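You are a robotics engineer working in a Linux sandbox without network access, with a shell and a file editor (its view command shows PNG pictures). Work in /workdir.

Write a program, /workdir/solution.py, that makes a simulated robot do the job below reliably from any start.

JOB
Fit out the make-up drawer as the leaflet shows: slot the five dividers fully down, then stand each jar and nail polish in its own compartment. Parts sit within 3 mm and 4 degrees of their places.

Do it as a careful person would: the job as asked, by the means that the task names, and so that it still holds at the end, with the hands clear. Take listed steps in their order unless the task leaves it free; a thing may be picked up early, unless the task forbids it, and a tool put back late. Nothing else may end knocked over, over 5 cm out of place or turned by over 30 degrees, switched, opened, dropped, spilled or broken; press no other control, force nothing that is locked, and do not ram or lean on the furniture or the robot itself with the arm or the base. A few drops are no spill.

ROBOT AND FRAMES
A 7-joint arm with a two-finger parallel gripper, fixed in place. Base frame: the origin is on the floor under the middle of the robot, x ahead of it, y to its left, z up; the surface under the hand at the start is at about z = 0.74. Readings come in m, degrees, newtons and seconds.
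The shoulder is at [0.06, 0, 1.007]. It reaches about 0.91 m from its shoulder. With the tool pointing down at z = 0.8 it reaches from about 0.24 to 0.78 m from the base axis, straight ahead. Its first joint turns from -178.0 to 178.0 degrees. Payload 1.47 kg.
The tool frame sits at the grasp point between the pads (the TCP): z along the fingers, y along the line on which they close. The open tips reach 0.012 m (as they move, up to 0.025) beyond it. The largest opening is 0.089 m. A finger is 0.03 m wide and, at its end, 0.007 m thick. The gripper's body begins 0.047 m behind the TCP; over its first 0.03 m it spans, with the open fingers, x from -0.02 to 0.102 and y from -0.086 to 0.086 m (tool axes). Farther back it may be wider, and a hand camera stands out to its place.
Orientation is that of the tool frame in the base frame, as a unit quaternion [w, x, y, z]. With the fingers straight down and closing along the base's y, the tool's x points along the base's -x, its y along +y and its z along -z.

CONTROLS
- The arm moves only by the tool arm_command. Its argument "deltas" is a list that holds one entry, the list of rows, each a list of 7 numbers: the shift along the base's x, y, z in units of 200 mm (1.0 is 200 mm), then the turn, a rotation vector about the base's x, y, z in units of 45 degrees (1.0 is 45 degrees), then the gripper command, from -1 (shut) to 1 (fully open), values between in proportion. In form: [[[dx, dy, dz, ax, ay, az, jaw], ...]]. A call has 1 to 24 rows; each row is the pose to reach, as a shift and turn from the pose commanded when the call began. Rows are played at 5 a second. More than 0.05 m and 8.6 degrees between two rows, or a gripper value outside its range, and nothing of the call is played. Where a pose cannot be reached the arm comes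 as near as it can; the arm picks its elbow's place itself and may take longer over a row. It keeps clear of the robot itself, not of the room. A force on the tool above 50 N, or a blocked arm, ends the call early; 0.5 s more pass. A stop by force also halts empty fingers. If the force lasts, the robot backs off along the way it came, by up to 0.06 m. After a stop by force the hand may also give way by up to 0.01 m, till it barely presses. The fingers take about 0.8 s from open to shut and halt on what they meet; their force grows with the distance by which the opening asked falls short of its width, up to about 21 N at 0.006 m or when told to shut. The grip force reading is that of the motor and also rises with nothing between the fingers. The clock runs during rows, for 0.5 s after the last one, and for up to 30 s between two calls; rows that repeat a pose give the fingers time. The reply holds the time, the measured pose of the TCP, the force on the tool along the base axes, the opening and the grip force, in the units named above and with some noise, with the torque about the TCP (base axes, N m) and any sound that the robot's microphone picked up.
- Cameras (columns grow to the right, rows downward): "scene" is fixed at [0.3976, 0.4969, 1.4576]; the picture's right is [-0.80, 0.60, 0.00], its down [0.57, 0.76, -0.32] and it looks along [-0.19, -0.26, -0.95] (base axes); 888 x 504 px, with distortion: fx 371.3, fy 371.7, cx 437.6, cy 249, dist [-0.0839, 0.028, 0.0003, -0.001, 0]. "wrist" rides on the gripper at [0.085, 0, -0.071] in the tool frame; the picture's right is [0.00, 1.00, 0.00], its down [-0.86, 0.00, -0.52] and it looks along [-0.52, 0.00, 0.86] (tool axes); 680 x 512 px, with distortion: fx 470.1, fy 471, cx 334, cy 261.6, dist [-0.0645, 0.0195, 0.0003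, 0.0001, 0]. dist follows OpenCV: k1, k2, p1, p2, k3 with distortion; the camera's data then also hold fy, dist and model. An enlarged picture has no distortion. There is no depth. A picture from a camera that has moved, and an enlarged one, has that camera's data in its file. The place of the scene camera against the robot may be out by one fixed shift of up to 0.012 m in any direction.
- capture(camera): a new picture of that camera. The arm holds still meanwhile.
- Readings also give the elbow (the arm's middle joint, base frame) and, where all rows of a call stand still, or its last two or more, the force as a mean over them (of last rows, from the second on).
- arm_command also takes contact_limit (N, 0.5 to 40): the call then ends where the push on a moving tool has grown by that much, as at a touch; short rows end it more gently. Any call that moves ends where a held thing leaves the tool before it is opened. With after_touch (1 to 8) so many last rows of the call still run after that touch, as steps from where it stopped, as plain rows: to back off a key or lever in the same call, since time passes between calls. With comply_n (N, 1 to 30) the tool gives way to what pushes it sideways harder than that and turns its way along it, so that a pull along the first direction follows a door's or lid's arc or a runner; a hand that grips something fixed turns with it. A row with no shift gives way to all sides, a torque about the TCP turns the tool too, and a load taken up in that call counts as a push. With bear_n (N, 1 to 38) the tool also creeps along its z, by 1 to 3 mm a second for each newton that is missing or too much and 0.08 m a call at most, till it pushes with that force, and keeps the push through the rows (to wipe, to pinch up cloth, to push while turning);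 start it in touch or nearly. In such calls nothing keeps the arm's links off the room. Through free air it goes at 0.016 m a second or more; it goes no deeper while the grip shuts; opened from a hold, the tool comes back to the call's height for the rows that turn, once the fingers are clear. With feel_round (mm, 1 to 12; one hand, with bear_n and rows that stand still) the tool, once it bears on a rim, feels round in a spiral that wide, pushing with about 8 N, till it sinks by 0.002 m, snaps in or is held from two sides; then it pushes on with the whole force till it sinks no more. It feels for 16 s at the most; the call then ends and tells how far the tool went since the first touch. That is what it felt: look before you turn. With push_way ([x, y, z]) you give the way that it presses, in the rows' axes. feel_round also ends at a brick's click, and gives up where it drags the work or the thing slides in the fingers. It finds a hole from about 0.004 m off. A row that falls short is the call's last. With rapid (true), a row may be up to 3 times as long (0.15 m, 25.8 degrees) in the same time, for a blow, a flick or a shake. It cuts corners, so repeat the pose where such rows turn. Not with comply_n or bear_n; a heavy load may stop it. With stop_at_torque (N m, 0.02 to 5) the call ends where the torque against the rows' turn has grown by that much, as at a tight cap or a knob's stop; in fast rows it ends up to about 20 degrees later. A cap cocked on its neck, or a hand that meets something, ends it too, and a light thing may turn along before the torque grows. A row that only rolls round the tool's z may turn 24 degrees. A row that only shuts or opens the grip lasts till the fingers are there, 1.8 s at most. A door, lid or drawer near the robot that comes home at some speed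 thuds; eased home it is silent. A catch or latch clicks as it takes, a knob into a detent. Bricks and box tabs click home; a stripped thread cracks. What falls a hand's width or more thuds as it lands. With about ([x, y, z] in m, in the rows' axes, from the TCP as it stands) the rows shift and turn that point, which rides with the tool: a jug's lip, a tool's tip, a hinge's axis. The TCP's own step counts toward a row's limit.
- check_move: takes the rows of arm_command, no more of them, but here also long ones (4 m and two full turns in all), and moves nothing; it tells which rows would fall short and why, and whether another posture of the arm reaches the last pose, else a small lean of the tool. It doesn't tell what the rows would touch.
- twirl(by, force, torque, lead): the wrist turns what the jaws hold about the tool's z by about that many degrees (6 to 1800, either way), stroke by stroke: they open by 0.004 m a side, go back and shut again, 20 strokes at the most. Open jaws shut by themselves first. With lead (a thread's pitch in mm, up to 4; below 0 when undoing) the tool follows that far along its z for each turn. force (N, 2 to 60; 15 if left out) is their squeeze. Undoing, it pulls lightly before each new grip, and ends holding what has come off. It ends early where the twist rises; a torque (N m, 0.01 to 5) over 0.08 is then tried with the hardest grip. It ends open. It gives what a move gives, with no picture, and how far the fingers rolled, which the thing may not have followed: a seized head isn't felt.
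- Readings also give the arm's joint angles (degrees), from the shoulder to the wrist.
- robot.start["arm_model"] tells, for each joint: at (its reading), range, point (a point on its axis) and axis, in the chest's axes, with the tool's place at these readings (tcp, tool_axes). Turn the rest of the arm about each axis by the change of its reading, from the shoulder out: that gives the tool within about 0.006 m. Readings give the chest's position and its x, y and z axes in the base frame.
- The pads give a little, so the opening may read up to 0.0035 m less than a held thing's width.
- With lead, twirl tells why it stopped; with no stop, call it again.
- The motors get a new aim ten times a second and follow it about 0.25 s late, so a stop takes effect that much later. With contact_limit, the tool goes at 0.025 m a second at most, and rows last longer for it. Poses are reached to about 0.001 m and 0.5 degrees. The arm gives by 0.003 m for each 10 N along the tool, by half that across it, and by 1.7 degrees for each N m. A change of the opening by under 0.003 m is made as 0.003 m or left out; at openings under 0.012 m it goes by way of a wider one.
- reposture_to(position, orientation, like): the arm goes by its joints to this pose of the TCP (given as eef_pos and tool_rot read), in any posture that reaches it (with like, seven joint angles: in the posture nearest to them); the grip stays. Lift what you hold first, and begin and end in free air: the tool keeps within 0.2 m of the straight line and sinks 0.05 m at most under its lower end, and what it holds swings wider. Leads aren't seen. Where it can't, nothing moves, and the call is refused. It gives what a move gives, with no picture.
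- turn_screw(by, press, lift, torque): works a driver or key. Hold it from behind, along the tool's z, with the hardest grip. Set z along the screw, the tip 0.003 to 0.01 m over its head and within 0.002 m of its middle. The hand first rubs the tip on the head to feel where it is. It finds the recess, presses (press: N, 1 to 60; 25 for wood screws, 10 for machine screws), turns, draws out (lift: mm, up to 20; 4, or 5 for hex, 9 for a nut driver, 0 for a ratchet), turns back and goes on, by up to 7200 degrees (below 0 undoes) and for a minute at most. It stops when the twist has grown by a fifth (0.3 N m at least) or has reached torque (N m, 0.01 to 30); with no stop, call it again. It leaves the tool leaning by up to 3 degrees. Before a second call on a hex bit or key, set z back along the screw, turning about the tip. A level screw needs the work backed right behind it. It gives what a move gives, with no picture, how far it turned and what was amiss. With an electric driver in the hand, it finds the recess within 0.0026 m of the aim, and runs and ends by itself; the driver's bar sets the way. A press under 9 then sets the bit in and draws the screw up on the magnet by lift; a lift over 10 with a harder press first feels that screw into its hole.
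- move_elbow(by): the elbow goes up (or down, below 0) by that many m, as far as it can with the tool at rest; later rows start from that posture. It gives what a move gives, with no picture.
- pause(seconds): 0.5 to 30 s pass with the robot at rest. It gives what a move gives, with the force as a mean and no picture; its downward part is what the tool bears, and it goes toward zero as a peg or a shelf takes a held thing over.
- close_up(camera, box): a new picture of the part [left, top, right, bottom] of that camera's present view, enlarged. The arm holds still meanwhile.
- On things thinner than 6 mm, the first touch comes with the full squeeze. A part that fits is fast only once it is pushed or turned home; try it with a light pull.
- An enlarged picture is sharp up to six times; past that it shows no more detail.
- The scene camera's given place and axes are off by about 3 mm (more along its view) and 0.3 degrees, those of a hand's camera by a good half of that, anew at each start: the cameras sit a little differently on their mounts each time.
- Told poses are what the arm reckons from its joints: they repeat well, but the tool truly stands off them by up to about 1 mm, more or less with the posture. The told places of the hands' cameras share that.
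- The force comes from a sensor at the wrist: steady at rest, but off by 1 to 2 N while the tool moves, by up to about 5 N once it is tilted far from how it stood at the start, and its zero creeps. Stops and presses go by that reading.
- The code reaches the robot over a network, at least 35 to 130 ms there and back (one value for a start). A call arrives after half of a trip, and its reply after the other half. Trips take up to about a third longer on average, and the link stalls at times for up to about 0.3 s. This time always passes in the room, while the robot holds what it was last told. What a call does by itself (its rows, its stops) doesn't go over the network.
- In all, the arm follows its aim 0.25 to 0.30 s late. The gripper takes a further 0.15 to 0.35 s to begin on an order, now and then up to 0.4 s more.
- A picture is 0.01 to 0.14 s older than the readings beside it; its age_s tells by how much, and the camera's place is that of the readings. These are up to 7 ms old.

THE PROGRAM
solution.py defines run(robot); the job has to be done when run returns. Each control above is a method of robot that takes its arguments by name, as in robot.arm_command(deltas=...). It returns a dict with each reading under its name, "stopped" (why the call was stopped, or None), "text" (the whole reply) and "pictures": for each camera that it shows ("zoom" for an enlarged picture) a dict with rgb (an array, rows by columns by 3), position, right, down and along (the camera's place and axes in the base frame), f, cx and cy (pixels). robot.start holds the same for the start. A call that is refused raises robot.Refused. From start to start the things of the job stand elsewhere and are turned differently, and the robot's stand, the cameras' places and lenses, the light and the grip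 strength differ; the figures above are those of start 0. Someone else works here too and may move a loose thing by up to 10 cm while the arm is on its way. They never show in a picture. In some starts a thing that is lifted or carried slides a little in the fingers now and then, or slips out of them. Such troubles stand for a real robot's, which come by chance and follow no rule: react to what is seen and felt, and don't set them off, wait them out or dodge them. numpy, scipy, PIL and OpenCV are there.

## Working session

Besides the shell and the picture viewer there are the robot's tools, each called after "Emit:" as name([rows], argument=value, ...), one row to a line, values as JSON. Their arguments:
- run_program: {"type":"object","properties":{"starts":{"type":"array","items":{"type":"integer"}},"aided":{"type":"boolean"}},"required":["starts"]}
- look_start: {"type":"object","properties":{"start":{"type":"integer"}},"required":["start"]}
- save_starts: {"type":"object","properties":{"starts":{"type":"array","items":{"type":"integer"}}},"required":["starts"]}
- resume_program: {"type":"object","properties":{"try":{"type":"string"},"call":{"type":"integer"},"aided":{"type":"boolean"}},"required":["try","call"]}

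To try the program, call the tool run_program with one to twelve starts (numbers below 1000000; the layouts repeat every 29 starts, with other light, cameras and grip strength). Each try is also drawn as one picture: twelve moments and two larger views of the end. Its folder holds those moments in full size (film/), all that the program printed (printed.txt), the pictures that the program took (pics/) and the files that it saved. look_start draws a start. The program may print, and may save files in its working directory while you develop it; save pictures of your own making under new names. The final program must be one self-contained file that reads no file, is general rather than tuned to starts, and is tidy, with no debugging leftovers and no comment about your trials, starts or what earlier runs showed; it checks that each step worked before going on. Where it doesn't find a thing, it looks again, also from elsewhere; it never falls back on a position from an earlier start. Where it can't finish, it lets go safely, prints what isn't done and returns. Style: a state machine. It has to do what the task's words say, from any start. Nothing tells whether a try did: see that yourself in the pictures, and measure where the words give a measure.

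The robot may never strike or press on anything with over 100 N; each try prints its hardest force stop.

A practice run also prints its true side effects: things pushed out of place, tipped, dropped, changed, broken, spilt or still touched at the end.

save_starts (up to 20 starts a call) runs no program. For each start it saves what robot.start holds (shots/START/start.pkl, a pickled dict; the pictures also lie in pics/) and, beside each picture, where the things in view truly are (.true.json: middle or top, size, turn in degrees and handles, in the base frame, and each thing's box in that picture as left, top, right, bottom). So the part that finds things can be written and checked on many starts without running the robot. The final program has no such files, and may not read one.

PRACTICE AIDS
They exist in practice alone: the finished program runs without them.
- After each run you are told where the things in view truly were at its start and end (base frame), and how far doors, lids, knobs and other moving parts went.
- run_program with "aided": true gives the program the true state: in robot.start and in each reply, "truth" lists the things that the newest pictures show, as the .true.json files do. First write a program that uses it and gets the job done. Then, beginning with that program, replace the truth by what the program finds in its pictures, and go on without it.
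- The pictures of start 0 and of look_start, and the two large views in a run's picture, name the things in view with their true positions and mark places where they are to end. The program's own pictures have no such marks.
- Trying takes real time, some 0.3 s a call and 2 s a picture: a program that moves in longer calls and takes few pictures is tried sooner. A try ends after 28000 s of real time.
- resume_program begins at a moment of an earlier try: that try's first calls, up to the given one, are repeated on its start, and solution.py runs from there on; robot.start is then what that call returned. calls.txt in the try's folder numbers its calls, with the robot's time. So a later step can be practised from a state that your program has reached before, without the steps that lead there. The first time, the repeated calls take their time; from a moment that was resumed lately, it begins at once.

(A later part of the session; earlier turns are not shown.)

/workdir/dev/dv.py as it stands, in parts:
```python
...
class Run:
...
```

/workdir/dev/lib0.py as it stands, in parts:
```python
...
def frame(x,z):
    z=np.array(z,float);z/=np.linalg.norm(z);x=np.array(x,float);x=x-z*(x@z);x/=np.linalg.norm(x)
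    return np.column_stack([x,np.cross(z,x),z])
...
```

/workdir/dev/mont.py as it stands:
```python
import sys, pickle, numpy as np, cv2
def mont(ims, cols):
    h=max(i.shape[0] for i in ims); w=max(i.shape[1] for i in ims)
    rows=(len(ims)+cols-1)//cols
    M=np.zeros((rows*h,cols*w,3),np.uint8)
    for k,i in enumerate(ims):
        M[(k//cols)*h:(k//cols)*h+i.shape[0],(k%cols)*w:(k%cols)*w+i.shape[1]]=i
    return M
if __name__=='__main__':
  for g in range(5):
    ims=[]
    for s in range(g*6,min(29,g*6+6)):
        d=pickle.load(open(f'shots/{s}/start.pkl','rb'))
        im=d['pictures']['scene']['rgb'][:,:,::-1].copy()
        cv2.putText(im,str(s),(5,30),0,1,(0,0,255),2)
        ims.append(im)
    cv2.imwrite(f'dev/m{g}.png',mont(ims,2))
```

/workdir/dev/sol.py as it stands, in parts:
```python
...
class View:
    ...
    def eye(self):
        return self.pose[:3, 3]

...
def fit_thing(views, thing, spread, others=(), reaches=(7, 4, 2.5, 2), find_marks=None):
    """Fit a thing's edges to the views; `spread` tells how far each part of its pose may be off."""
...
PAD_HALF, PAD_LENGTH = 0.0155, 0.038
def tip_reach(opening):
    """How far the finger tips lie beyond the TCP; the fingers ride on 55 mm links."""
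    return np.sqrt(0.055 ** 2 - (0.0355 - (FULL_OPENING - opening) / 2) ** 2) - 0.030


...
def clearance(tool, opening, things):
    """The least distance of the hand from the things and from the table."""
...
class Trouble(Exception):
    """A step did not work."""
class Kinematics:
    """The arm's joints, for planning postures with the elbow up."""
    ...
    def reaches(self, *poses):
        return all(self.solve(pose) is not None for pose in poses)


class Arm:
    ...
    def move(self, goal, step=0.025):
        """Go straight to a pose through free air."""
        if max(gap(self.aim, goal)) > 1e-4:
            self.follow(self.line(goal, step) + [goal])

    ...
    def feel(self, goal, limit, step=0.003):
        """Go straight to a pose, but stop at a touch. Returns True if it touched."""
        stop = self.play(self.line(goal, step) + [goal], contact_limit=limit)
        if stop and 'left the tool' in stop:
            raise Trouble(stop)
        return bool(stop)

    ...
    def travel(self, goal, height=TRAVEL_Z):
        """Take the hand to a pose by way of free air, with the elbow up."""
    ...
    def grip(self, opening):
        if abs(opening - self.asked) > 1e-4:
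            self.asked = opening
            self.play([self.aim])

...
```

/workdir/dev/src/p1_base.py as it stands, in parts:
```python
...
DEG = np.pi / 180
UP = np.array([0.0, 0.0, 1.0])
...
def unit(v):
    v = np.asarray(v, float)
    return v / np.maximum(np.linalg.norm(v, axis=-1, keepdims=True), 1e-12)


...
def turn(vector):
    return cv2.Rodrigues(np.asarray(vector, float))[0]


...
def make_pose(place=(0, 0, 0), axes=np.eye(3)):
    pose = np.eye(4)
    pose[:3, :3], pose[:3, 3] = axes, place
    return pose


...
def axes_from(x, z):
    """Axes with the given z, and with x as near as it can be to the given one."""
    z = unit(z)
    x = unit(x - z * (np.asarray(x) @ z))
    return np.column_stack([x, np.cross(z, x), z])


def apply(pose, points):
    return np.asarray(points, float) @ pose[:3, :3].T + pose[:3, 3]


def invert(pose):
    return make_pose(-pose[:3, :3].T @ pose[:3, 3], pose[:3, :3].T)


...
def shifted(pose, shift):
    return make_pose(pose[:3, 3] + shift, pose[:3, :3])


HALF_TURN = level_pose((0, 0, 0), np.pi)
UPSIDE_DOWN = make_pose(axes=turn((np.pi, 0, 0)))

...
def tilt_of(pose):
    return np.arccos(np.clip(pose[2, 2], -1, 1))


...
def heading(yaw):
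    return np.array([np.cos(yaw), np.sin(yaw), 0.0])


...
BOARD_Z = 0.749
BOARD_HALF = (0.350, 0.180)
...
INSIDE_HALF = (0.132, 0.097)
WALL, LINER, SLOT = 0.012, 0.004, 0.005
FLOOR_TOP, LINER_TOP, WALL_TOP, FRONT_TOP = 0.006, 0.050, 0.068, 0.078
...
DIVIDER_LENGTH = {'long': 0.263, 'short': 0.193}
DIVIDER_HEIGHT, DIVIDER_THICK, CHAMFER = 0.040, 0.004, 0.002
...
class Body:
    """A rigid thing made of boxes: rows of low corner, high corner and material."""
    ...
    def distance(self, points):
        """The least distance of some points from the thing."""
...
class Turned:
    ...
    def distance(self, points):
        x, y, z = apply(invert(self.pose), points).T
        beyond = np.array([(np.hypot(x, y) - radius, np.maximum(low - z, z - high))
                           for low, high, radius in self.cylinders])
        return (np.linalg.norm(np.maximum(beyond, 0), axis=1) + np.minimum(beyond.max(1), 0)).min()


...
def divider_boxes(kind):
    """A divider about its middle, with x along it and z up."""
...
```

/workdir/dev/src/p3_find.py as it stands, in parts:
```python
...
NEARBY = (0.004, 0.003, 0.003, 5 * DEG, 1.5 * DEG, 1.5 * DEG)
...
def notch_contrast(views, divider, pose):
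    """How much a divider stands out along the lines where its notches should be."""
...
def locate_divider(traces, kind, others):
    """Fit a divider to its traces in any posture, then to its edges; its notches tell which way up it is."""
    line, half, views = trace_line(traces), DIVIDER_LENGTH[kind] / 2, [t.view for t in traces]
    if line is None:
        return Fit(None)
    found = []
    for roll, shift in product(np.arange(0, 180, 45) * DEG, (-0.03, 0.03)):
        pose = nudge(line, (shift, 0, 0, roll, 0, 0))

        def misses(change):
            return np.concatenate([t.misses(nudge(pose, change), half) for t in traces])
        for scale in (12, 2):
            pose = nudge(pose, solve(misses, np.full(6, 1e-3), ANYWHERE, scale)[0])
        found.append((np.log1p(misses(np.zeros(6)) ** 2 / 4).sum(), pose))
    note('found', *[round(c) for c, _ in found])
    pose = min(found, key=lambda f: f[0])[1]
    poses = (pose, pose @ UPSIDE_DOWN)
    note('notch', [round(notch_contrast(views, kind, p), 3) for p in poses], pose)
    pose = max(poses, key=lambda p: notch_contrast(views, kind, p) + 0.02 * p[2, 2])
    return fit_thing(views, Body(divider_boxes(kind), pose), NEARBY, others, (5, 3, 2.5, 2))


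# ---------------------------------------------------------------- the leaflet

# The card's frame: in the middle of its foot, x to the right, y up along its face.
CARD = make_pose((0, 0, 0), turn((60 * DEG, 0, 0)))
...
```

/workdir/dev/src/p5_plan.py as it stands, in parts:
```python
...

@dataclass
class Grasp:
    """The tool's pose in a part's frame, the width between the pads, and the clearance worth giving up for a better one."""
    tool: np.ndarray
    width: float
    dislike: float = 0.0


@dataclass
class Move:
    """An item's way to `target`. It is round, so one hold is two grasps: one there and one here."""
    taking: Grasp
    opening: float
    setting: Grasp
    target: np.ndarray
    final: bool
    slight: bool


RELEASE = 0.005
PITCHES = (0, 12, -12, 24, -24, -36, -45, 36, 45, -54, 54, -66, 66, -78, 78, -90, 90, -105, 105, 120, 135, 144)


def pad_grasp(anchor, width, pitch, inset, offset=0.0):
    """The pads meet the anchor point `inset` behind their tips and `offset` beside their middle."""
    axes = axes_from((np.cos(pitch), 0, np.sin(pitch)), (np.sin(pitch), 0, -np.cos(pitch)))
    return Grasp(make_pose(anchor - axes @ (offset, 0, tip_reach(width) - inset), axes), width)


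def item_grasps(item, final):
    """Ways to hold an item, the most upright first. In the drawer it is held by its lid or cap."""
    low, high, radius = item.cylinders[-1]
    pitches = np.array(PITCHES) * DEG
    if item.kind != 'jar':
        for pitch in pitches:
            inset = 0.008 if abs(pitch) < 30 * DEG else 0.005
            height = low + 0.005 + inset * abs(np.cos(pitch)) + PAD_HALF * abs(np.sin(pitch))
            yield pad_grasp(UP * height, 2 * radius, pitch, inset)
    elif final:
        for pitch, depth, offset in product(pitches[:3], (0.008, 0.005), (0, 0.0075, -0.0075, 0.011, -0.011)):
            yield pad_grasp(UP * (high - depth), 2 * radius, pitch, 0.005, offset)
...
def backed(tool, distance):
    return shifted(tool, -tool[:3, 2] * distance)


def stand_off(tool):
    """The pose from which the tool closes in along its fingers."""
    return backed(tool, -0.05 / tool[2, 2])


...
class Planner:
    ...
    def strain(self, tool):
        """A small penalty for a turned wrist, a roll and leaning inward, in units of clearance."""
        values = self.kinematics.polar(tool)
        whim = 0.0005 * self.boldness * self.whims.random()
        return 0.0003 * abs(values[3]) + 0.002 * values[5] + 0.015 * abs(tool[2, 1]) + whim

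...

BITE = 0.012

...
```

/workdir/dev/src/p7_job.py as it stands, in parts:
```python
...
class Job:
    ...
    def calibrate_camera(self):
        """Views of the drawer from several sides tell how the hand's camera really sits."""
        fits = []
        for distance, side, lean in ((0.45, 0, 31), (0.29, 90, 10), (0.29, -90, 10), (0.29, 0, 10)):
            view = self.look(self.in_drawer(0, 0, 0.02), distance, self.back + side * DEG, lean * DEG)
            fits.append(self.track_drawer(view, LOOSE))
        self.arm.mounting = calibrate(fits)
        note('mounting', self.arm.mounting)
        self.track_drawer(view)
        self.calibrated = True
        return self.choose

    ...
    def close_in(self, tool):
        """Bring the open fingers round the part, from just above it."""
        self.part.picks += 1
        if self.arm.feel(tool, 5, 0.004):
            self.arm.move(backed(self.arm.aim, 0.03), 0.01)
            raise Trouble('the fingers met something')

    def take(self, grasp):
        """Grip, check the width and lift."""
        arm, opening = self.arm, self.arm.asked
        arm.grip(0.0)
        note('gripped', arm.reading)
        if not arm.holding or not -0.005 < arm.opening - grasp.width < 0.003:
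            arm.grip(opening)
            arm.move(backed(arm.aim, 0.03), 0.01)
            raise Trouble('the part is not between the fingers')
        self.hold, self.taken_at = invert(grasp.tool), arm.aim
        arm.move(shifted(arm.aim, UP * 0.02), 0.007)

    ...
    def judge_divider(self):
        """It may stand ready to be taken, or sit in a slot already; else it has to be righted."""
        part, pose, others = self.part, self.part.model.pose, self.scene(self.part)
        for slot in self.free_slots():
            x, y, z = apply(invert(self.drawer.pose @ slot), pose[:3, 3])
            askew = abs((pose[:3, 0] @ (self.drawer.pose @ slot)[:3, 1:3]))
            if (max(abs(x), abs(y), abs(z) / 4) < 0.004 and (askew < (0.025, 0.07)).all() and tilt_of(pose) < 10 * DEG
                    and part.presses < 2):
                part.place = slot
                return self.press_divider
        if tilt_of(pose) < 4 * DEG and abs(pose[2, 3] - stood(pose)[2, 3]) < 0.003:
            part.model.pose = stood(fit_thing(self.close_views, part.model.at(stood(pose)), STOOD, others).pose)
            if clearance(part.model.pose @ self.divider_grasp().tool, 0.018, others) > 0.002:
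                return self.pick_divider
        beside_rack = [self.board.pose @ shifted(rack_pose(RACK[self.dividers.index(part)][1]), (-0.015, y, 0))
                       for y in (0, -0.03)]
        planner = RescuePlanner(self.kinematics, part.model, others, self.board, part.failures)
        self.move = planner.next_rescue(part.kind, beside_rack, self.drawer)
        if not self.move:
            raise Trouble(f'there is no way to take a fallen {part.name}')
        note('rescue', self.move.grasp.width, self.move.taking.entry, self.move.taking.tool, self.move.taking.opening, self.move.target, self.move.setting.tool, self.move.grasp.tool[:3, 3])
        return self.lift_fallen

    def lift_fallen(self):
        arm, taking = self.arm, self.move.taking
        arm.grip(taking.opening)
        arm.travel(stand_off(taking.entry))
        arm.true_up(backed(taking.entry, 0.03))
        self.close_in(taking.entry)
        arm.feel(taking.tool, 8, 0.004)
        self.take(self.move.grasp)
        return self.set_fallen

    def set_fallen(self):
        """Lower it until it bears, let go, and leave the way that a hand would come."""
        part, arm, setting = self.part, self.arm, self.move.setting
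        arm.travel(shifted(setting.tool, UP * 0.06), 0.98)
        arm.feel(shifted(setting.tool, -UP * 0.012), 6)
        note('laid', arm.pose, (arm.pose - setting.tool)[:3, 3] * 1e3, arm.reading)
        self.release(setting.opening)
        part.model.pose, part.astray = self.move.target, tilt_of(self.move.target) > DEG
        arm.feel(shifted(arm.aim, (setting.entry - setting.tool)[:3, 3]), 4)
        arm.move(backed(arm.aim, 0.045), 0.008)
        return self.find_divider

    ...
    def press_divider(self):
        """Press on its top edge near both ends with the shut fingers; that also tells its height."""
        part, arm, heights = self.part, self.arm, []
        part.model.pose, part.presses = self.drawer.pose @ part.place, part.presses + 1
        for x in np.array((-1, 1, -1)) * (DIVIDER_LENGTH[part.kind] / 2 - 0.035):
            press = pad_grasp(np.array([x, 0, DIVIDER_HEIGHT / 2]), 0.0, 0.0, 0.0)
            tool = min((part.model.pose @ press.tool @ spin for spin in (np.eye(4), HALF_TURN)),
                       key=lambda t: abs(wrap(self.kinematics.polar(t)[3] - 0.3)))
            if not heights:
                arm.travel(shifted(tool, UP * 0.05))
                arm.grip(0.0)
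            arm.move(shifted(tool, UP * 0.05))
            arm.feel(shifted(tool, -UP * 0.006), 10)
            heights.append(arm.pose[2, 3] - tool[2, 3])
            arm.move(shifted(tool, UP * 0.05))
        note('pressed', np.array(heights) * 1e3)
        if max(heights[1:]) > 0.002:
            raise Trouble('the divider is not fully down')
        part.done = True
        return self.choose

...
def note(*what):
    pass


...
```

```bash
cd /workdir; cat > dev/lr.sh <<'E'
#!/bin/bash
# lr.sh dir: the rescue-related lines
grep -E "DROPPED|stray|TROUBLE|rescue|laid|gripped|seated|pressed|STOP|REFUSED|Error|shove" runs/$1/log.txt | grep -v "let go" | sed -E 's/ sig \[[^]]*\]//; s/ +/ /g; s/ T\[[^]]*\]//; s/\.[0-9]+ tilt/ tilt/g; s/([0-9]{2})\.[0-9]*/\1/g' | tail -n +${3:-1} | head -${2:-40} | cut -c1-${4:-230}
E
chmod +x dev/lr.sh; for s in 0 3; do echo == $s; dev/lr.sh 018_start$s 26; done; echo == 9; dev/lr.sh 018_start9 16
```

```text
== 0
[33] gripped R([-18 738 793] F[0.2, -0.1, 0.2] w4.1 ff18 )
[35] DROPPED 0 P([-18 738 853] yaw 43 tilt 168)
[41] REFUSED reposture_to it found no way there; nothing moved
[42] STOP arm_command stopped in row 11: the arm was blocked (arm near the robot's body); the commanded pose is now the measured one
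[42] TROUBLE search_divider stopped in row 11: the arm was blocked (arm near the robot's body); the commanded pose is now the measured one
[50] stray Fit([-15 740 769] yaw -136 tilt 0.99 sup 0.96 n 193) [-0.0025 -0.0171 0.9999]
[59] gripped R([-17 738 793] F[0.1, 0.0, 0.1] w4.1 ff19 )
[108] seated 0.6652 2 [-0.75 -0.7974 0. ]
[123] gripped R([ 6.3 713 793] F[0.3, -0.3, 0.1] w4.1 ff19 )
[126] DROPPED 1 P([ 6.6 714 889] yaw 43 tilt 176)
[135] stray Fit([ 6.6 716 770] yaw -136 tilt 4.14 sup 0.91 n 111) [-0.0057 -0.0721 0.9974]
[135] rescue 0.004 P([ 8. 714 802] yaw 43 tilt 175) P([ 8. 714 802] yaw 43 tilt 175) 0.013 P([-24 705 769 ] yaw 43 tilt 0.0) P([-24 705 801] yaw 43 tilt 180) [0. 0. 0.0326]
[144] gripped R([ 9.2 713 802] F[1.6, -2.2, 0.2] w4.1 ff18 )
[150] laid P([-25 705 802] yaw 42 tilt 179) [-0.3037 0.0548 0.6282] R([-25 705 802] F[0.0, -0.9, 0.3] w4.1 ff19 stopped in row 4: the force on the tool changed by as much as was asked; the commanded pose now lies on the row's line
[166] gripped R([-25 706 793] F[0.3, -0.3, 0.2] w4.1 ff19 )
[213] seated 0.1282 1 [1.0614 0.5542 0. ]
[228] gripped R([ 29 690 794 ] F[0.4, -0.8, 0.0] w4.1 ff19 )
[231] DROPPED 2 P([ 29 690 890] yaw 43 tilt 179)
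[240] stray Fit([ 46 675 777] yaw -136 tilt 54 sup 0.87 n 167) [-0.002 -0.8185 0.5745]
[240] rescue 0.004 P([102 706 803] yaw 43 tilt 167) P([ 88 721 817] yaw 43 tilt 167) 0.02519 P([ 20 701 769 ] yaw -136 tilt 0.0) P([-25 658 801] yaw -136 tilt 180) [0.0624 0. 0.0326]
[249] gripped R([100 712 812] F[6.9, -11, 3.8] w7.2 ff21 )
[251] TROUBLE lift_fallen the part is not between the fingers
[260] stray Fit([ 42 681 771] yaw -136 tilt 65 sup 1.00 n 139) [ 0.0011 -0.9074 0.4203]
[260] TROUBLE judge_divider there is no way to take a fallen short divider
[266] stray Fit([ 42 681 771] yaw -136 tilt 64 sup 1.00 n 136) [-4.000e-04 -9.058e-01 4.237e-01]
[266] TROUBLE judge_divider there is no way to take a fallen short divider
== 3
[30] gripped R([ 52 655 793] F[0.7, -0.3, -0.1] w4.0 ff25 )
[34] DROPPED 0 P([ 49 628 889] yaw 45 tilt 179)
[42] stray Fit([ 49 633 769] yaw 45 tilt 0.33 sup 0.98 n 138) [0.0027 0.0051 1. ]
[42] rescue 0.004 P([-44 539 800] yaw 45 tilt 166) P([-44 539 800] yaw 45 tilt 166) 0.013 P([ 42 665 769 ] yaw -134 tilt 0.0) P([-52 571 800] yaw 45 tilt 166) [0.1335 0. 0.0318]
[50] gripped R([-44 538 800] F[0.2, -0.1, 0.2] w4.0 ff25 )
[56] laid P([-52 571 801 ] yaw 45 tilt 165) [0.1135 0.3325 0.1581] R([-52 571 801 ] F[0.1, 0.1, 0.4] w4.0 ff25 stopped in row 4: the force on the tool changed by as much as was asked; the commanded pose now lies on the row's line,
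[71] gripped R([ 42 665 793] F[0.2, 0.1, -0.2] w4.0 ff25 )
[117] seated -0.4718 1 [0.1689 0.4208 0. ]
[131] gripped R([ 76 630 793] F[0.3, -0.1, 0.1] w4.0 ff26 )
[133] DROPPED 1 P([ 76 630 853] yaw 45 tilt 179)
[141] stray Fit([ 76 632 769] yaw -134 tilt 0.24 sup 0.99 n 181) [-0.0019 -0.0036 1. ]
[149] gripped R([ 77 632 793] F[1.8, -1.1, 0.0] w4.0 ff26 )
[196] seated 0.3282 1 [0.4431 1.3138 0. ]
[210] gripped R([100 607 793] F[1.4, -0.8, -0.2] w4.0 ff25 )
[219] DROPPED 2 P([252 487 882] yaw 45 tilt 179)
[227] stray Fit([251 487 825] yaw 45 tilt 3.33 sup 0.93 n 112) [ 5.810e-02 -9.000e-04 9.983e-01]
[227] rescue 0.004 P([250 486 857] yaw 45 tilt 176) P([250 486 857] yaw 45 tilt 176) 0.013 P([ 90 617 769 ] yaw -134 tilt 0.0) P([ 90 617 801] yaw 45 tilt 180) [0. 0. 0.0326]
[235] gripped R([249 485 857] F[0.7, -0.5, -0.3] w4.0 ff25 )
[241] laid P([ 89 617 801] yaw 45 tilt 179) [-0.3382 0.0253 0.2282] R([ 89 617 801] F[-0.1, -0.7, 0.2] w4.0 ff25 stopped in row 4: the force on the tool changed by as much as was asked; the commanded pose now lies on the row's lin
[256] gripped R([ 89 619 793 ] F[0.4, -0.2, 0.0] w4.0 ff25 )
[305] seated -0.8708 2 [ 0.2855 -0.9757 0. ]
[319] gripped R([125 583 793] F[1.3, -0.8, -0.5] w4.0 ff25 )
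[323] DROPPED 3 P([173 555 889] yaw 45 tilt 179)
[331] stray Fit([143 576 769] yaw 44 tilt 0.37 sup 0.97 n 101) [0.0013 0.0063 1. ]
[331] TROUBLE judge_divider there is no way to take a fallen short divider
[337] stray Fit([142 576 767] yaw -135 tilt 0.97 sup 0.92 n 82) [-0.002 0.0168 0.9999]
== 9
[32] gripped R([ 49 721 794 ] F[0.6, -1.0, -0.2] w3.9 ff26 )
[37] DROPPED 0 P([ 97 627 889] yaw 62 tilt 176)
[45] stray Fit([ 54 646 791] yaw 54 tilt 90 sup 0.92 n 203) [ 0.0059 -0.9999 -0.0109]
[45] rescue 0.004 P([-47 548 801] yaw 76 tilt 125) P([-41 543 823] yaw 76 tilt 125) 0.02519 P([ 42 735 769 ] yaw -135 tilt 0.0) P([-56 636 798] yaw 45 tilt 152) [0.1391 0. 0.0297]
[47] REFUSED reposture_to it found no way there; nothing moved
[55] gripped R([-41 543 824] F[1.1, -0.4, -0.8] w0.0 ff20 )
[57] TROUBLE lift_fallen the part is not between the fingers
[65] stray Fit([ 56 644 792] yaw 57 tilt 90 sup 0.92 n 182) [ 0.0034 -0.9999 -0.0097]
[65] rescue 0.004 P([-17 577 802] yaw 78 tilt 125) P([-10 573 825 ] yaw 78 tilt 125) 0.02519 P([ 21 714 769] yaw -135 tilt 0.0) P([-47 645 798] yaw 45 tilt 152) [0.0966 0. 0.0297]
[67] REFUSED reposture_to it found no way there; nothing moved
[74] gripped R([-11 572 824] F[1.5, -0.2, -0.6] w0.0 ff22 )
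[76] TROUBLE lift_fallen the part is not between the fingers
[84] stray Fit([ 60 641 791] yaw -117 tilt 90 sup 0.95 n 185) [-0.0041 1. -0.009 ]
[84] rescue 0.004 P([ -6.5 574 802] yaw 72 tilt 129) P([ 1. 570 825] yaw 72 tilt 129) 0.02519 P([ 21 714 769] yaw -135 tilt 0.0) P([-43 649 800] yaw 45 tilt 166) [0.091 0. 0.0318]
[86] REFUSED reposture_to it found no way there; nothing moved
[94] gripped R([ 1.4 570 825] F[1.0, -0.1, -0.6] w0.0 ff23 )
```

```bash
cd /workdir; dev/lr.sh 018_start7 60
```

```text
[33] gripped R([485 586 794] F[0.2, 0.0, 0.1] w4.0 ff26 )
[35] DROPPED 0 P([485 586 854] yaw 0 tilt 176)
[47] stray Fit([485 585 769] yaw 0 tilt 0.18 sup 0.99 n 195) [0.0015 0.0029 1. ]
[57] gripped R([484 585 793 ] F[0.0, 0.0, -0.1] w4.0 ff26 )
[110] seated 0.1881 3 [1.3669 0.6338 0. ]
[127] gripped R([485 552 793] F[0.1, -0.1, -0.1] w4.0 ff26 )
[131] DROPPED 1 P([381 433 889] yaw 0 tilt 179)
[141] stray Fit([437 501 769] yaw 176 tilt 11 sup 0.99 n 102) [-0.0035 -0.2002 0.9797]
[141] rescue 0.004 P([351 500 801] yaw -3 tilt 168) P([351 500 801] yaw -3 tilt 168) 0.013 P([485 566 769 ] yaw 0 tilt 0.0) P([400 566 801] yaw 0 tilt 180) [-0.085 0. 0.0326]
[149] gripped R([351 499 801 ] F[0.1, -0.3, -0.1] w4.0 ff25 )
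[152] STOP reposture_to the held thing left the tool; the commanded pose is now the measured one
[152] TROUBLE set_fallen the held thing left the tool; the commanded pose is now the measured one
[161] stray Fit([353 526 761 ] yaw -176 tilt 8.49 sup 0.13 n 22) [ 0.1275 -0.0744 0.989 ]
[169] stray Fit([406 530 763] yaw -176 tilt 31 sup 0.46 n 52) [ 0.0487 -0.5164 0.855 ]
[177] stray Fit([ 419 -168 732] yaw -77 tilt 18 sup 0.00 n 0) [-0.152 0.2797 0.948 ]
[177] TROUBLE search_divider a long divider is not found
[185] stray Fit([420 528 774] yaw -178 tilt 32 sup 0.49 n 89) [-0.0776 -0.5305 0.8442]
[193] stray Fit([354 527 767] yaw -176 tilt 32 sup 0.86 n 115) [ 0.0065 -0.5385 0.8426]
[193] rescue 0.004 P([355 509 794] yaw 3 tilt 147) P([355 509 794] yaw 3 tilt 147) 0.013 P([485 566 769 ] yaw 0 tilt 0.0) P([485 566 801] yaw 0 tilt 180) [0. 0. 0.0326]
[201] gripped R([355 510 794] F[-0.2, 0.0, -0.5] w4.0 ff26 )
[208] laid P([486 566 801] yaw 0 tilt 179) [ 0.5838 -0.6467 0.0282] R([486 566 801] F[0.4, 0.2, 0.5] w4.0 ff26 stopped in row 3: the force on the tool changed by as much as was asked; the commanded pose now lies on the row's line,
[227] gripped R([486 565 793] F[0.1, -0.1, -0.3] w4.0 ff26 )
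[271] seated 0.1282 0 [0. 0. 0.]
[286] TROUBLE pick_divider the divider has moved
[298] stray Fit([486 516 768] yaw -179 tilt 5.91 sup 1.00 n 123) [ 0.0026 -0.103 0.9947]
[298] rescue 0.004 P([486 513 801] yaw 0 tilt 174) P([486 513 801] yaw 0 tilt 174) 0.013 P([486 532 769 ] yaw 0 tilt 0.0) P([486 532 801] yaw 0 tilt 180) [0. 0. 0.0326]
[308] gripped R([486 513 801] F[-0.4, 0.5, -0.3] w4.0 ff25 )
[315] DROPPED 2 P([486 532 838] yaw 0 tilt 179)
[326] stray Fit([486 532 769] yaw -179 tilt 0.14 sup 0.99 n 136) [ 4.0e-04 -2.4e-03 1.0e+00]
[335] gripped R([486 532 793] F[-0.4, -0.1, -0.4] w4.0 ff25 )
[389] seated 0.2282 3 [-1.3365 1.0364 0. ]
[404] gripped R([486 485 793] F[-0.1, -0.2, -0.2] w4.0 ff25 )
[407] DROPPED 3 P([486 484 889] yaw 0 tilt 180)
[419] stray Fit([487 506 765] yaw 0 tilt 90 sup 0.98 n 216) [-7.000e-04 -9.999e-01 -1.600e-02]
[419] rescue 0.04 P([487 506 784] yaw 0 tilt 179) P([487 506 784] yaw 0 tilt 179) 0.052 P([568 170 819 ] yaw -134 tilt 90) P([568 170 837] yaw 45 tilt 180) [0. 0.0189 0. ]
[429] gripped R([487 506 784] F[-0.4, -0.3, -0.1] w40 ff27 )
[436] laid P([568 169 837] yaw 45 tilt 179) [ 0.5002 -0.4419 -0.1579] R([568 169 837] F[-0.5, -0.4, 0.1] w40 ff27 stopped in row 3: the force on the tool changed by as much as was asked; the commanded pose now lies on the row's li
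[449] stray Fit([569 169 819] yaw 45 tilt 90 sup 0.88 n 160) [-1.e-04 -1.e+00 -9.e-03]
[449] rescue 0.004 P([549 189 831] yaw 45 tilt 131) P([555 183 854] yaw 45 tilt 131) 0.02519 P([456 498 769 ] yaw -179 tilt 0.0) P([456 498 801] yaw 0 tilt 180) [0. 0. 0.0326]
[457] gripped R([556 182 855] F[-0.3, -0.7, 0.7] w4.4 ff26 )
[462] STOP arm_command stopped in row 6: the held thing left the tool; the commanded pose is now the measured one
[462] TROUBLE set_fallen stopped in row 6: the held thing left the tool; the commanded pose is now the measured one
[473] stray Fit([458 472 765] yaw 0 tilt 91 sup 0.97 n 136) [-0.002 0.9998 -0.0215]
[473] rescue 0.04 P([354 471 785] yaw -0 tilt 152) P([354 471 785] yaw -0 tilt 152) 0.052 P([578 343 819 ] yaw -57 tilt 90) P([522 431 839] yaw -57 tilt 152) [-0.1043 0.0202 0. ]
[481] gripped R([354 471 786] F[-0.6, -0.3, 0.2] w40 ff27 )
[488] laid P([521 431 839 ] yaw -57 tilt 152) [-0.2356 0.4694 -0.1824] R([521 431 839 ] F[-0.7, -0.3, 0.5] w40 ff27 stopped in row 3: the force on the tool changed by as much as was asked; the commanded pose now lies on the row's 
[501] stray Fit([578 342 819] yaw -57 tilt 90 sup 0.86 n 142) [-0.003 1. -0.0021]
[501] rescue 0.004 P([555 327 831] yaw -57 tilt 131) P([562 332 854] yaw -57 tilt 131) 0.02519 P([486 498 769 ] yaw 0 tilt 0.0) P([486 498 801] yaw 0 tilt 180) [0. 0. 0.0326]
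[510] gripped R([562 332 854] F[-0.5, -0.2, 0.1] w4.4 ff25 )
[516] laid P([486 499 810] yaw 0 tilt 179) [-0.0241 0.1496 9.0282] R([486 499 810] F[-0.7, -0.5, 0.8] w4.0 ff25 stopped in row 20: the force on the tool changed by as much as was asked; the commanded pose now lies on the row's lin
[535] gripped R([486 501 792] F[-0.3, -0.3, -0.2] w4.0 ff25 )
[582] seated -0.5718 1 [-1.1935 -0.1459 0. ]
[597] gripped R([486 450 793] F[-0.3, -0.2, -0.3] w4.0 ff25 )
[601] DROPPED 4 P([440 407 889] yaw 0 tilt 179)
[609] stray Fit([472 433 769] yaw 0 tilt 0.42 sup 0.96 n 110) [4.0e-04 7.3e-03 1.0e+00]
[609] rescue 0.004 P([472 433 801] yaw 0 tilt 180) P([472 433 801] yaw 0 tilt 180) 0.013 P([456 464 769 ] yaw -179 tilt 0.0) P([456 464 801] yaw 0 tilt 180) [0. 0. 0.0326]
[618] gripped R([472 433 801] F[-0.4, -0.5, -0.1] w4.0 ff25 )
[624] laid P([457 464 801] yaw 0 tilt 179) [ 0.5202 -0.1399 -0.1718] R([457 464 801] F[-0.2, -0.2, 0.0] w4.0 ff25 stopped in row 4: the force on the tool changed by as much as was asked; the commanded pose now lies on the row's li
[641] gripped R([457 462 793 ] F[-0.5, -0.4, -0.1] w4.0 ff25 )
[688] seated -0.5718 1 [-1.0392 0.0609 0. ]
```

```bash
cd /workdir; cat > dev/c7.py <<'E'
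import sys; sys.path.insert(0,'dev')
from dv import *
J=[]
for d in sorted(glob.glob('runs/01[2-9]_*')):
    r=Run(d); kin=Kinematics(r.start); last=r.start
    for n,(name,kw,x) in enumerate(r.calls,1):
        if isinstance(x,str):
            print(d[5:],n,'REFUSED from',np.round(last['joint angles']).astype(int),'like',np.round(kw.get('like',[])).astype(int),np.round(kw.get('position',[]),2))
        elif 'joint angles' in x:
            J.append(x['joint angles']); last=x
            if x.get('stopped') and 'blocked' in x['stopped']: print(d[5:],n,'BLOCKED',np.round(x['joint angles']).astype(int),x['eef_pos'],x['elbow'],x['force'])
J=np.array(J); print(J.min(0),J.max(0)); K=J[J[:,0]>100]; print(np.round(K[np.argsort(-K[:,0])][::max(1,len(K)//14)]).astype(int))
print(r.start['arm_model']['range'])
ims=[]
for d,n in (('018_start0',240),('018_start0',260),('018_start3',331),('018_start9',45)):
    r=Run('runs/'+d); ns=[k for k in sorted(r.files) if k<=n][-3:]
    ims+=[cv2.imread(r.files[k])[60:400,110:570] for k in ns]
cv2.imwrite('dev/m0.png',cv2.resize(mont(ims,3),None,fx=.8,fy=.8,interpolation=cv2.INTER_AREA))
E
python3 dev/c7.py | awk '{k=$1 $3 $4 $5 $6 $7; if(c[k]++<1) print}' | cut -c1-170
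```

```text
013_start0 164 REFUSED from [105  40   1  67 -32  62  75] like [110  40   0  48 -33  79  70] [-0.06  0.7   1.11]
014_start0 560 REFUSED from [ 99  37   0  47 -31 104 100] like [110  47   0  36 -33  82  67] [-0.07  0.71  1.1 ]
015_start125 480 BLOCKED [  -6  -27   70  165   54  -10 -153] [0.3708, 0.2572, 0.8996] [-0.052, 0.0621, 1.276] [-0.3, 0.6, -1.9]
015_start139 23 BLOCKED [107  45   2  58 -31  66  75] [-0.0721, 0.7173, 0.9724] [-0.0139, 0.233, 1.178] [0.0, -0.6, -2.2]
016_start194 551 REFUSED from [ 84  -3   5 136  53  31  94] like [104   1   0 156  21 -32 -10] [0.01 0.5  0.93]
016_start194 581 REFUSED from [ 82  -3   6 136  53  30  94] like [ 98   3   0 154  13 -31  -6] [0.03 0.51 0.93]
016_start197 23 BLOCKED [108  46   1  56 -31  67  74] [-0.0731, 0.7214, 0.9725] [-0.0161, 0.2359, 1.1712] [-0.4, 0.5, -0.9]
018_start0 41 REFUSED from [ 93  15   3  94 -14  42  25] like [113  55   0  39 -40  84  89] [-0.08  0.71  1.  ]
018_start0 42 BLOCKED [105  52  18  45 -52  84  90] [-0.0725, 0.7067, 0.9999] [-0.0218, 0.2479, 1.15] [-1.9, 0.3, -0.3]
018_start9 47 REFUSED from [ 96  35   5  64  -3  81 -80] like [126  49   0  62 -43 104  61] [-0.12  0.55  0.93]
018_start9 67 REFUSED from [ 92  45   2  47   0  83 -19] like [122  47   0  65 -46  99  58] [-0.09  0.57  0.93]
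018_start9 86 REFUSED from [ 83  22   1  84   0  73 112] like [118  56   0  48 -40 107  48] [-0.07  0.58  0.93]
018_start9 106 REFUSED from [84 37 -3 62  2 82 70] like [117  52   0  56 -42 102  47] [-0.05  0.59  0.93]
018_start9 125 REFUSED from [ 91  43   2  50   2  82 -33] like [117  45   0  67 -43  97  47] [-0.04  0.58  0.93]
018_start9 144 REFUSED from [ 95  35   2  64  -2  81 -66] like [115  56   0  47 -38 110  39] [-0.03  0.58  0.93]
018_start9 163 REFUSED from [  92   21    6   85   -2   73 -104] like [ 114   50    0   58  -38  105 -140] [-0.02  0.57  0.93]
018_start9 182 REFUSED from [ 84  15  -2  94   0  71 128] like [114  45   0  65 -39 101  40] [-0.02  0.57  0.93]
018_start9 202 REFUSED from [ 97  32  -2  69   1  79 -74] like [114  42   0  71 -40  98  40] [-0.01  0.56  0.93]
[-123.4  -70.8 -110.    33.9 -142.6  -52.7 -176.1] [176.6  70.8 154.  176.9 176.5 115.9 170.4]
[[ 177    4  -82  129  176    2 -160]
 [ 108   59   25   45  -58  115   53]
 [ 107   54    2   44  -31   71   71]
 [ 106   51   16   57  -48  110 -136]
 [ 105   42    0   63  -31   63   74]
 [ 105   34   -1   76  -32   58   75]
 [ 105   40    1   67  -32   62   75]
 [ 104   58    2   42  -28   68   69]
 [ 104   64    1   44  -29   61   73]
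 [ 104   41   11   69  -41  100   54]
 [ 104   50   -2   41  -22   82   76]
 [ 103   38    0   50  -31   94   93]
 [ 102   27    0   86  -33   54   76]
 [ 101   40    1   44  -27   79   59]
 [ 100   24    2   78  -29   62   64]]
[[-175.0, 175.0], [-116.0, 118.0], [-175.0, 175.0], [-3.0, 181.0], [-175.0, 175.0], [-95.0, 178.0], [-175.0, 175.0]]
```

View /workdir/dev/m0.png

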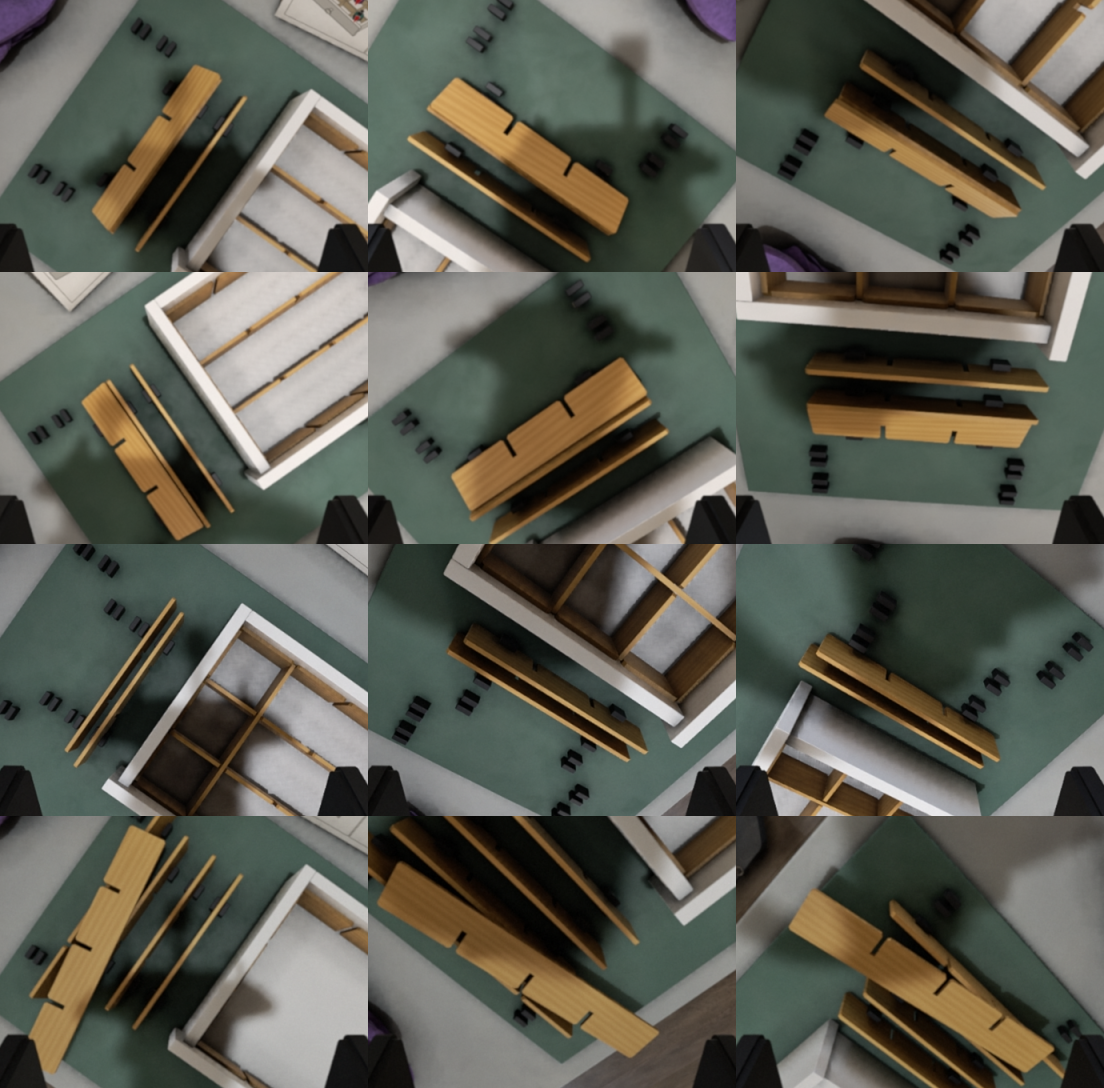

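```bash
cd /workdir; cat > dev/c8.py <<'E'
import sys; sys.path.insert(0,'dev')
from dv import *
L=[]
for d in sorted(glob.glob('runs/01[2-9]_*')):
    r=Run(d)
    for n,(name,kw,x) in enumerate(r.calls,1):
        if name=='reposture_to' and isinstance(x,dict) and x['joint angles'][0]>88: L.append(x['joint angles'])
L=np.array(L)
for lo,hi in ((30,60),(60,80),(80,100),(100,120),(120,140),(140,180)):
    K=L[(L[:,3]>=lo)&(L[:,3]<hi)]
    if len(K): print(lo,hi,len(K),np.round(K[K[:,0].argmax()]))
E
python3 dev/c8.py
python3 - <<'E'
p='/workdir/dev/src/p5_plan.py'; s=open(p).read()
a=s.index("BITE = 0.012"); 
s=s[:a]+'''@dataclass
class Meeting:
    """The open hand comes in to `entry` and shuts at `tool`. On the way between, it tips the divider up."""
    entry: np.ndarray
    tool: np.ndarray
    opening: float


@dataclass
class Rescue:
    """A fallen divider's way to `target`, where it stands or from where it can be stood up."""
    grasp: Grasp
    taking: Meeting
    setting: Meeting
    target: np.ndarray


LEANS = np.array((0, 14, -14, 28, -28)) * DEG


def grasp_places(kind):
    """Places along a divider, leans toward its ends, and the hand's two ways round, with their dislike."""
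    places = np.linspace(-0.485, 0.485, 13) * DIVIDER_LENGTH[kind]
    for x, lean, spin in product(places, LEANS, EITHER_WAY):
        yield x, lean, spin, 0.04 * abs(x) + 0.006 * abs(lean)


def face_grasps(kind, bite):
    """Ways to hold a divider by its faces, so far below its upper edge."""
    for x, lean, spin, dislike in grasp_places(kind):
        grasp = pad_grasp(np.array([x, 0, DIVIDER_HEIGHT / 2 - bite]), DIVIDER_THICK, lean, 0.0)
        yield Grasp(grasp.tool @ spin, DIVIDER_THICK, dislike)


def edge_grasps(kind, inset):
    """Ways to pinch a divider across its height, from the side of its +y face."""
    for (x, lean, spin, dislike), roll in product(grasp_places(kind), (0, 20 * DEG, -20 * DEG)):
        width = DIVIDER_HEIGHT * np.cos(roll) + DIVIDER_THICK * abs(np.sin(roll))
        grasp = pad_grasp(np.array([x, 0, 0]), width, lean, inset + DIVIDER_HEIGHT / 2 * abs(np.sin(roll)))
        yield Grasp(make_pose(axes=turn((roll - np.pi / 2, 0, 0))) @ grasp.tool @ spin, width,
                    dislike + 0.004 * abs(roll))


def meetings(pose, grasp):
    """How the hand can come to a grasp of a divider at a pose. One that lies flat is tipped up on its far edge."""
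    if grasp.width > DIVIDER_THICK:
        yield from (Meeting(pose @ grasp.tool, pose @ grasp.tool, grasp.width + play) for play in (0.012, 0.006))
        return
    x, _, z = apply(grasp.tool, UP * tip_reach(grasp.width))
    edge, bite = make_pose(UP * DIVIDER_HEIGHT / 2), DIVIDER_HEIGHT / 2 - z
    for angle in np.array((0, 15, 28, 40) if abs(x) < 0.035 else (0, 15)) * DEG:
        tipped = pose @ invert(edge) @ make_pose(axes=turn((-np.sign(pose[2, 1]) * angle, 0, 0))) @ edge
        drop = apply(pose @ edge, (x, 0, -bite / 2 / np.cos(angle))) - apply(tipped @ edge, (x, 0, -bite / 2))
        opening = DIVIDER_THICK / np.cos(angle) + bite * np.tan(angle) + 0.008
        yield Meeting(shifted(tipped @ grasp.tool, drop), tipped @ grasp.tool, opening)


def corner_rests(kind):
    """Poses flat across a back corner of the drawer, the upper edge toward its inside, in its frame."""
    span = DIVIDER_LENGTH[kind] - 0.06
    for angle, side in product((45 * DEG, 32 * DEG, 58 * DEG), (-1, 1)):
        middle = np.add(INSIDE_HALF, WALL / 2) - span / 2 * heading(angle)[:2]
        inward = (-side * np.sin(angle), -np.cos(angle), 0)
        yield make_pose((side * middle[0], middle[1], WALL_TOP + DIVIDER_THICK / 2),
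                        axes_from(np.cross(UP, inward), inward))


class RescuePlanner(Planner):
    """Finds a way to stand a fallen divider up, to lay it where that can be done, or to push it free."""
    DEEP, SHALLOW, STROKE = 0.017, 0.010, 0.04

    def open_room(self, meeting, grasp):
        """The clearance of a meeting; none if the hand would lie too flat."""
        room = 0.006 if meeting.tool[2, 2] < -np.cos(56 * DEG) else -1.0
        stages = [(backed(meeting.entry, distance), meeting.opening) for distance in (0, 0.015, 0.03, 0.05)]
        for tool, opening in stages + [(meeting.tool, meeting.opening), (meeting.tool, grasp.width)]:
            if room >= 0:
                room = min(room, self.room(tool, opening))
        return room

    def options(self, poses, grasps, need):
        """The grasps at these poses that have room and are in reach, the best first, with how to meet them."""
        rated = []
        for pose, grasp in product(poses, grasps):
            for meeting in meetings(pose, grasp):
                room = self.open_room(meeting, grasp)
                if room >= need:
                    rated.append((grasp.dislike + 0.2 * self.strain(meeting.tool) - room / 2, pose, grasp, meeting))
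                    break
        for _, pose, grasp, meeting in sorted(rated, key=lambda r: r[0]):
            if self.kinematics.reaches(meeting.tool, stand_off(meeting.entry), shifted(meeting.tool, UP * 0.07)):
                yield pose, grasp, meeting

    def way(self, pose, grasps, targets, need):
        targets = [target @ spin for target, spin in product(targets, EITHER_WAY)]
        for _, grasp, taking in self.options([pose], grasps, need):
            for target, _, setting in self.options(targets, [grasp], 0.002):
                return Rescue(grasp, taking, setting, target)
        return None

    def next_rescue(self, kind, stands, drawer):
        """By its upper edge to a stand; else across its height, or by its lower edge, to a rest."""
        pose = self.item.pose if self.item.pose[2, 1] > 0 else self.item.pose @ HALF_TURN
        middles = [grasp for grasp in face_grasps(kind, self.DEEP) if grasp.dislike < 0.0001]
        rests = [rest for rest in drawer.pose @ list(corner_rests(kind)) if self.way(rest, middles, stands, 0.002)]
        for need, bite, inset in ((0.002, self.DEEP, 0.005), (0.001, self.SHALLOW, 0.003), (0.0003, self.SHALLOW, 0.001)):
            ways = [(pose, face_grasps(kind, bite), stands), (pose, edge_grasps(kind, inset), rests),
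                    (pose @ UPSIDE_DOWN, face_grasps(kind, bite), rests)]
            first = max(0, self.boldness - 1)
            for way in ways[first:] + ways[:first]:
                rescue = self.way(*way, need)
                if rescue:
                    return rescue
        return None

    def next_push(self, kind):
        """Where the shut fingers begin and end a push on one end, so that the other end comes to stick out."""
        pose, half, rated = self.item.pose, DIVIDER_LENGTH[kind] / 2, []
        for side, z, aside in product((-1, 1), np.linspace(-0.017, 0.017, 5), (0, -0.004, 0.004)):
            way = unit(-side * pose[:3, 0] * (1, 1, 0))
            front = [apply(pose, (x - side * half, 0, 0)) for x in (0, 2 * side * half)]
            reached = front[0] + way * self.STROKE
            if (abs(apply(invert(self.board.pose), reached)[1]) > BOARD_HALF[1] + 0.02
                    or min(thing.distance(np.linspace(front[0], reached, 9)[2:]) for thing in self.things) < -0.002):
                continue
            touch = apply(pose, (side * half, 0, z)) + np.cross(UP, way) * aside
            touch[2] = max(touch[2] - 0.004, BOARD_Z + 0.0015)
            for lean, spin in product(LEANS, EITHER_WAY):
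                tool = pad_grasp(np.zeros(3), 0.0, lean, 0.0).tool @ spin
                tool = make_pose(touch - way * (PAD_HALF + 0.01), axes_from(way, UP)) @ tool
                path = [shifted(tool, way * distance) for distance in np.linspace(0, self.STROKE + 0.01, 4)]
                room = min(0.004, *(self.room(stage, 0.0) for stage in path))
                if room > 0.001 and clearance(tool, 0.0, [self.item]) > 0.001:
                    dislike = 0.01 * abs(lean) + 0.1 * abs(z) + 0.3 * abs(aside) + 0.004 * way @ unit(touch)
                    rated.append((dislike + self.strain(tool) - room, tool, path[-1]))
        for _, start, end in sorted(rated, key=lambda r: r[0]):
            if self.kinematics.reaches(start, end, shifted(start, UP * 0.06)):
                return start, end
        raise Trouble('there is no way to take a fallen divider')
'''
s=s.replace("""            front = [apply(pose, (x - side * half, 0, 0)) for x in (0, 2 * side * half)]
            reached = front[0] + way * self.STROKE
            if (abs(apply(invert(self.board.pose), reached)[1]) > BOARD_HALF[1] + 0.02
                    or min(thing.distance(np.linspace(front[0], reached, 9)[2:]) for thing in self.things) < -0.002):
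                continue
""","""            ahead = apply(pose, (-side * half, 0, 0)) + way * np.linspace(0.01, self.STROKE, 7)[:, None]
            if (abs(apply(invert(self.board.pose), ahead[-1])[1]) > BOARD_HALF[1] + 0.02
                    or min(thing.distance(ahead) for thing in self.things) < -0.002):
                continue
""")
open(p,'w').write(s)
p='/workdir/dev/src/p1_base.py'; s=open(p).read()
s=s.replace("UPSIDE_DOWN = ","EITHER_WAY = (np.eye(4), HALF_TURN)\nUPSIDE_DOWN = ")
open(p,'w').write(s)

p='/workdir/dev/src/p7_job.py'; s=open(p).read()
s=s.replace("for spin in (np.eye(4), HALF_TURN))","for spin in EITHER_WAY)")
s=s.replace('''        if not self.move:
            raise Trouble(f'there is no way to take a fallen {part.name}')
''','''        if not self.move or part.failures > 3:
            self.move = planner.next_push(part.kind)
            note('shove', *self.move)
            return self.push_fallen
''')
s=s.replace('''    def lift_fallen(self):''','''    def push_fallen(self):
        (start, end), arm = self.move, self.arm
        arm.travel(shifted(start, UP * 0.06))
        arm.grip(0.0)
        self.close_in(start)
        arm.feel(end, 8)
        arm.move(shifted(arm.aim, 0.1 * (start - end)[:3, 3]))
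        arm.move(shifted(arm.aim, UP * 0.06), 0.015)
        self.part.failures, self.part.astray = 0, True
        return self.find_divider

    def lift_fallen(self):''')
s=s.replace("        part.model.pose, part.astray = self.move.target, tilt_of(self.move.target) > DEG\n","        part.model.pose, part.astray, part.failures = self.move.target, tilt_of(self.move.target) > DEG, 0\n")
s=s.replace("grasp.width < 0.003:","grasp.width < 0.0036:")
open(p,'w').write(s)

p='/workdir/dev/src/p3_find.py'; s=open(p).read()
a=s.index("    note('found'"); b=s.index("\n\n# ---------------------------------------------------------------- the leaflet")
s=s[:a]+'''    fits = []
    for cost, pose in sorted(found, key=lambda f: f[0])[:4]:
        pose = max(pose, pose @ UPSIDE_DOWN, key=lambda p: notch_contrast(views, kind, p) + 0.02 * p[2, 2])
        fit = fit_thing(views, Body(divider_boxes(kind), pose), NEARBY, others, (7, 4, 2.5, 2))
        fits.append((fit.count * fit.support - cost / 2, fit))
    note('found', *[(round(c), round(k)) for (c, _), (k, _) in zip(sorted(found, key=lambda f: f[0]), fits)])
    return max(fits, key=lambda f: f[0])[1]
'''+s[b:]
open(p,'w').write(s)
E
```

```text
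30 60 70 [104.  50.  -2.  41. -22.  82.  76.]
60 80 110 [107.  34.   0.  76. -32.  60.  78.]
80 100 115 [108.  29.   1.  83. -34.  59.  81.]
100 120 68 [111.  11.  -5. 112. -15.  51.  70.]
120 140 4 [105.  -4.  -1. 134. -43.  36.  83.]
140 180 1 [ 94. -10.   1. 147. -16.  12.  21.]
```

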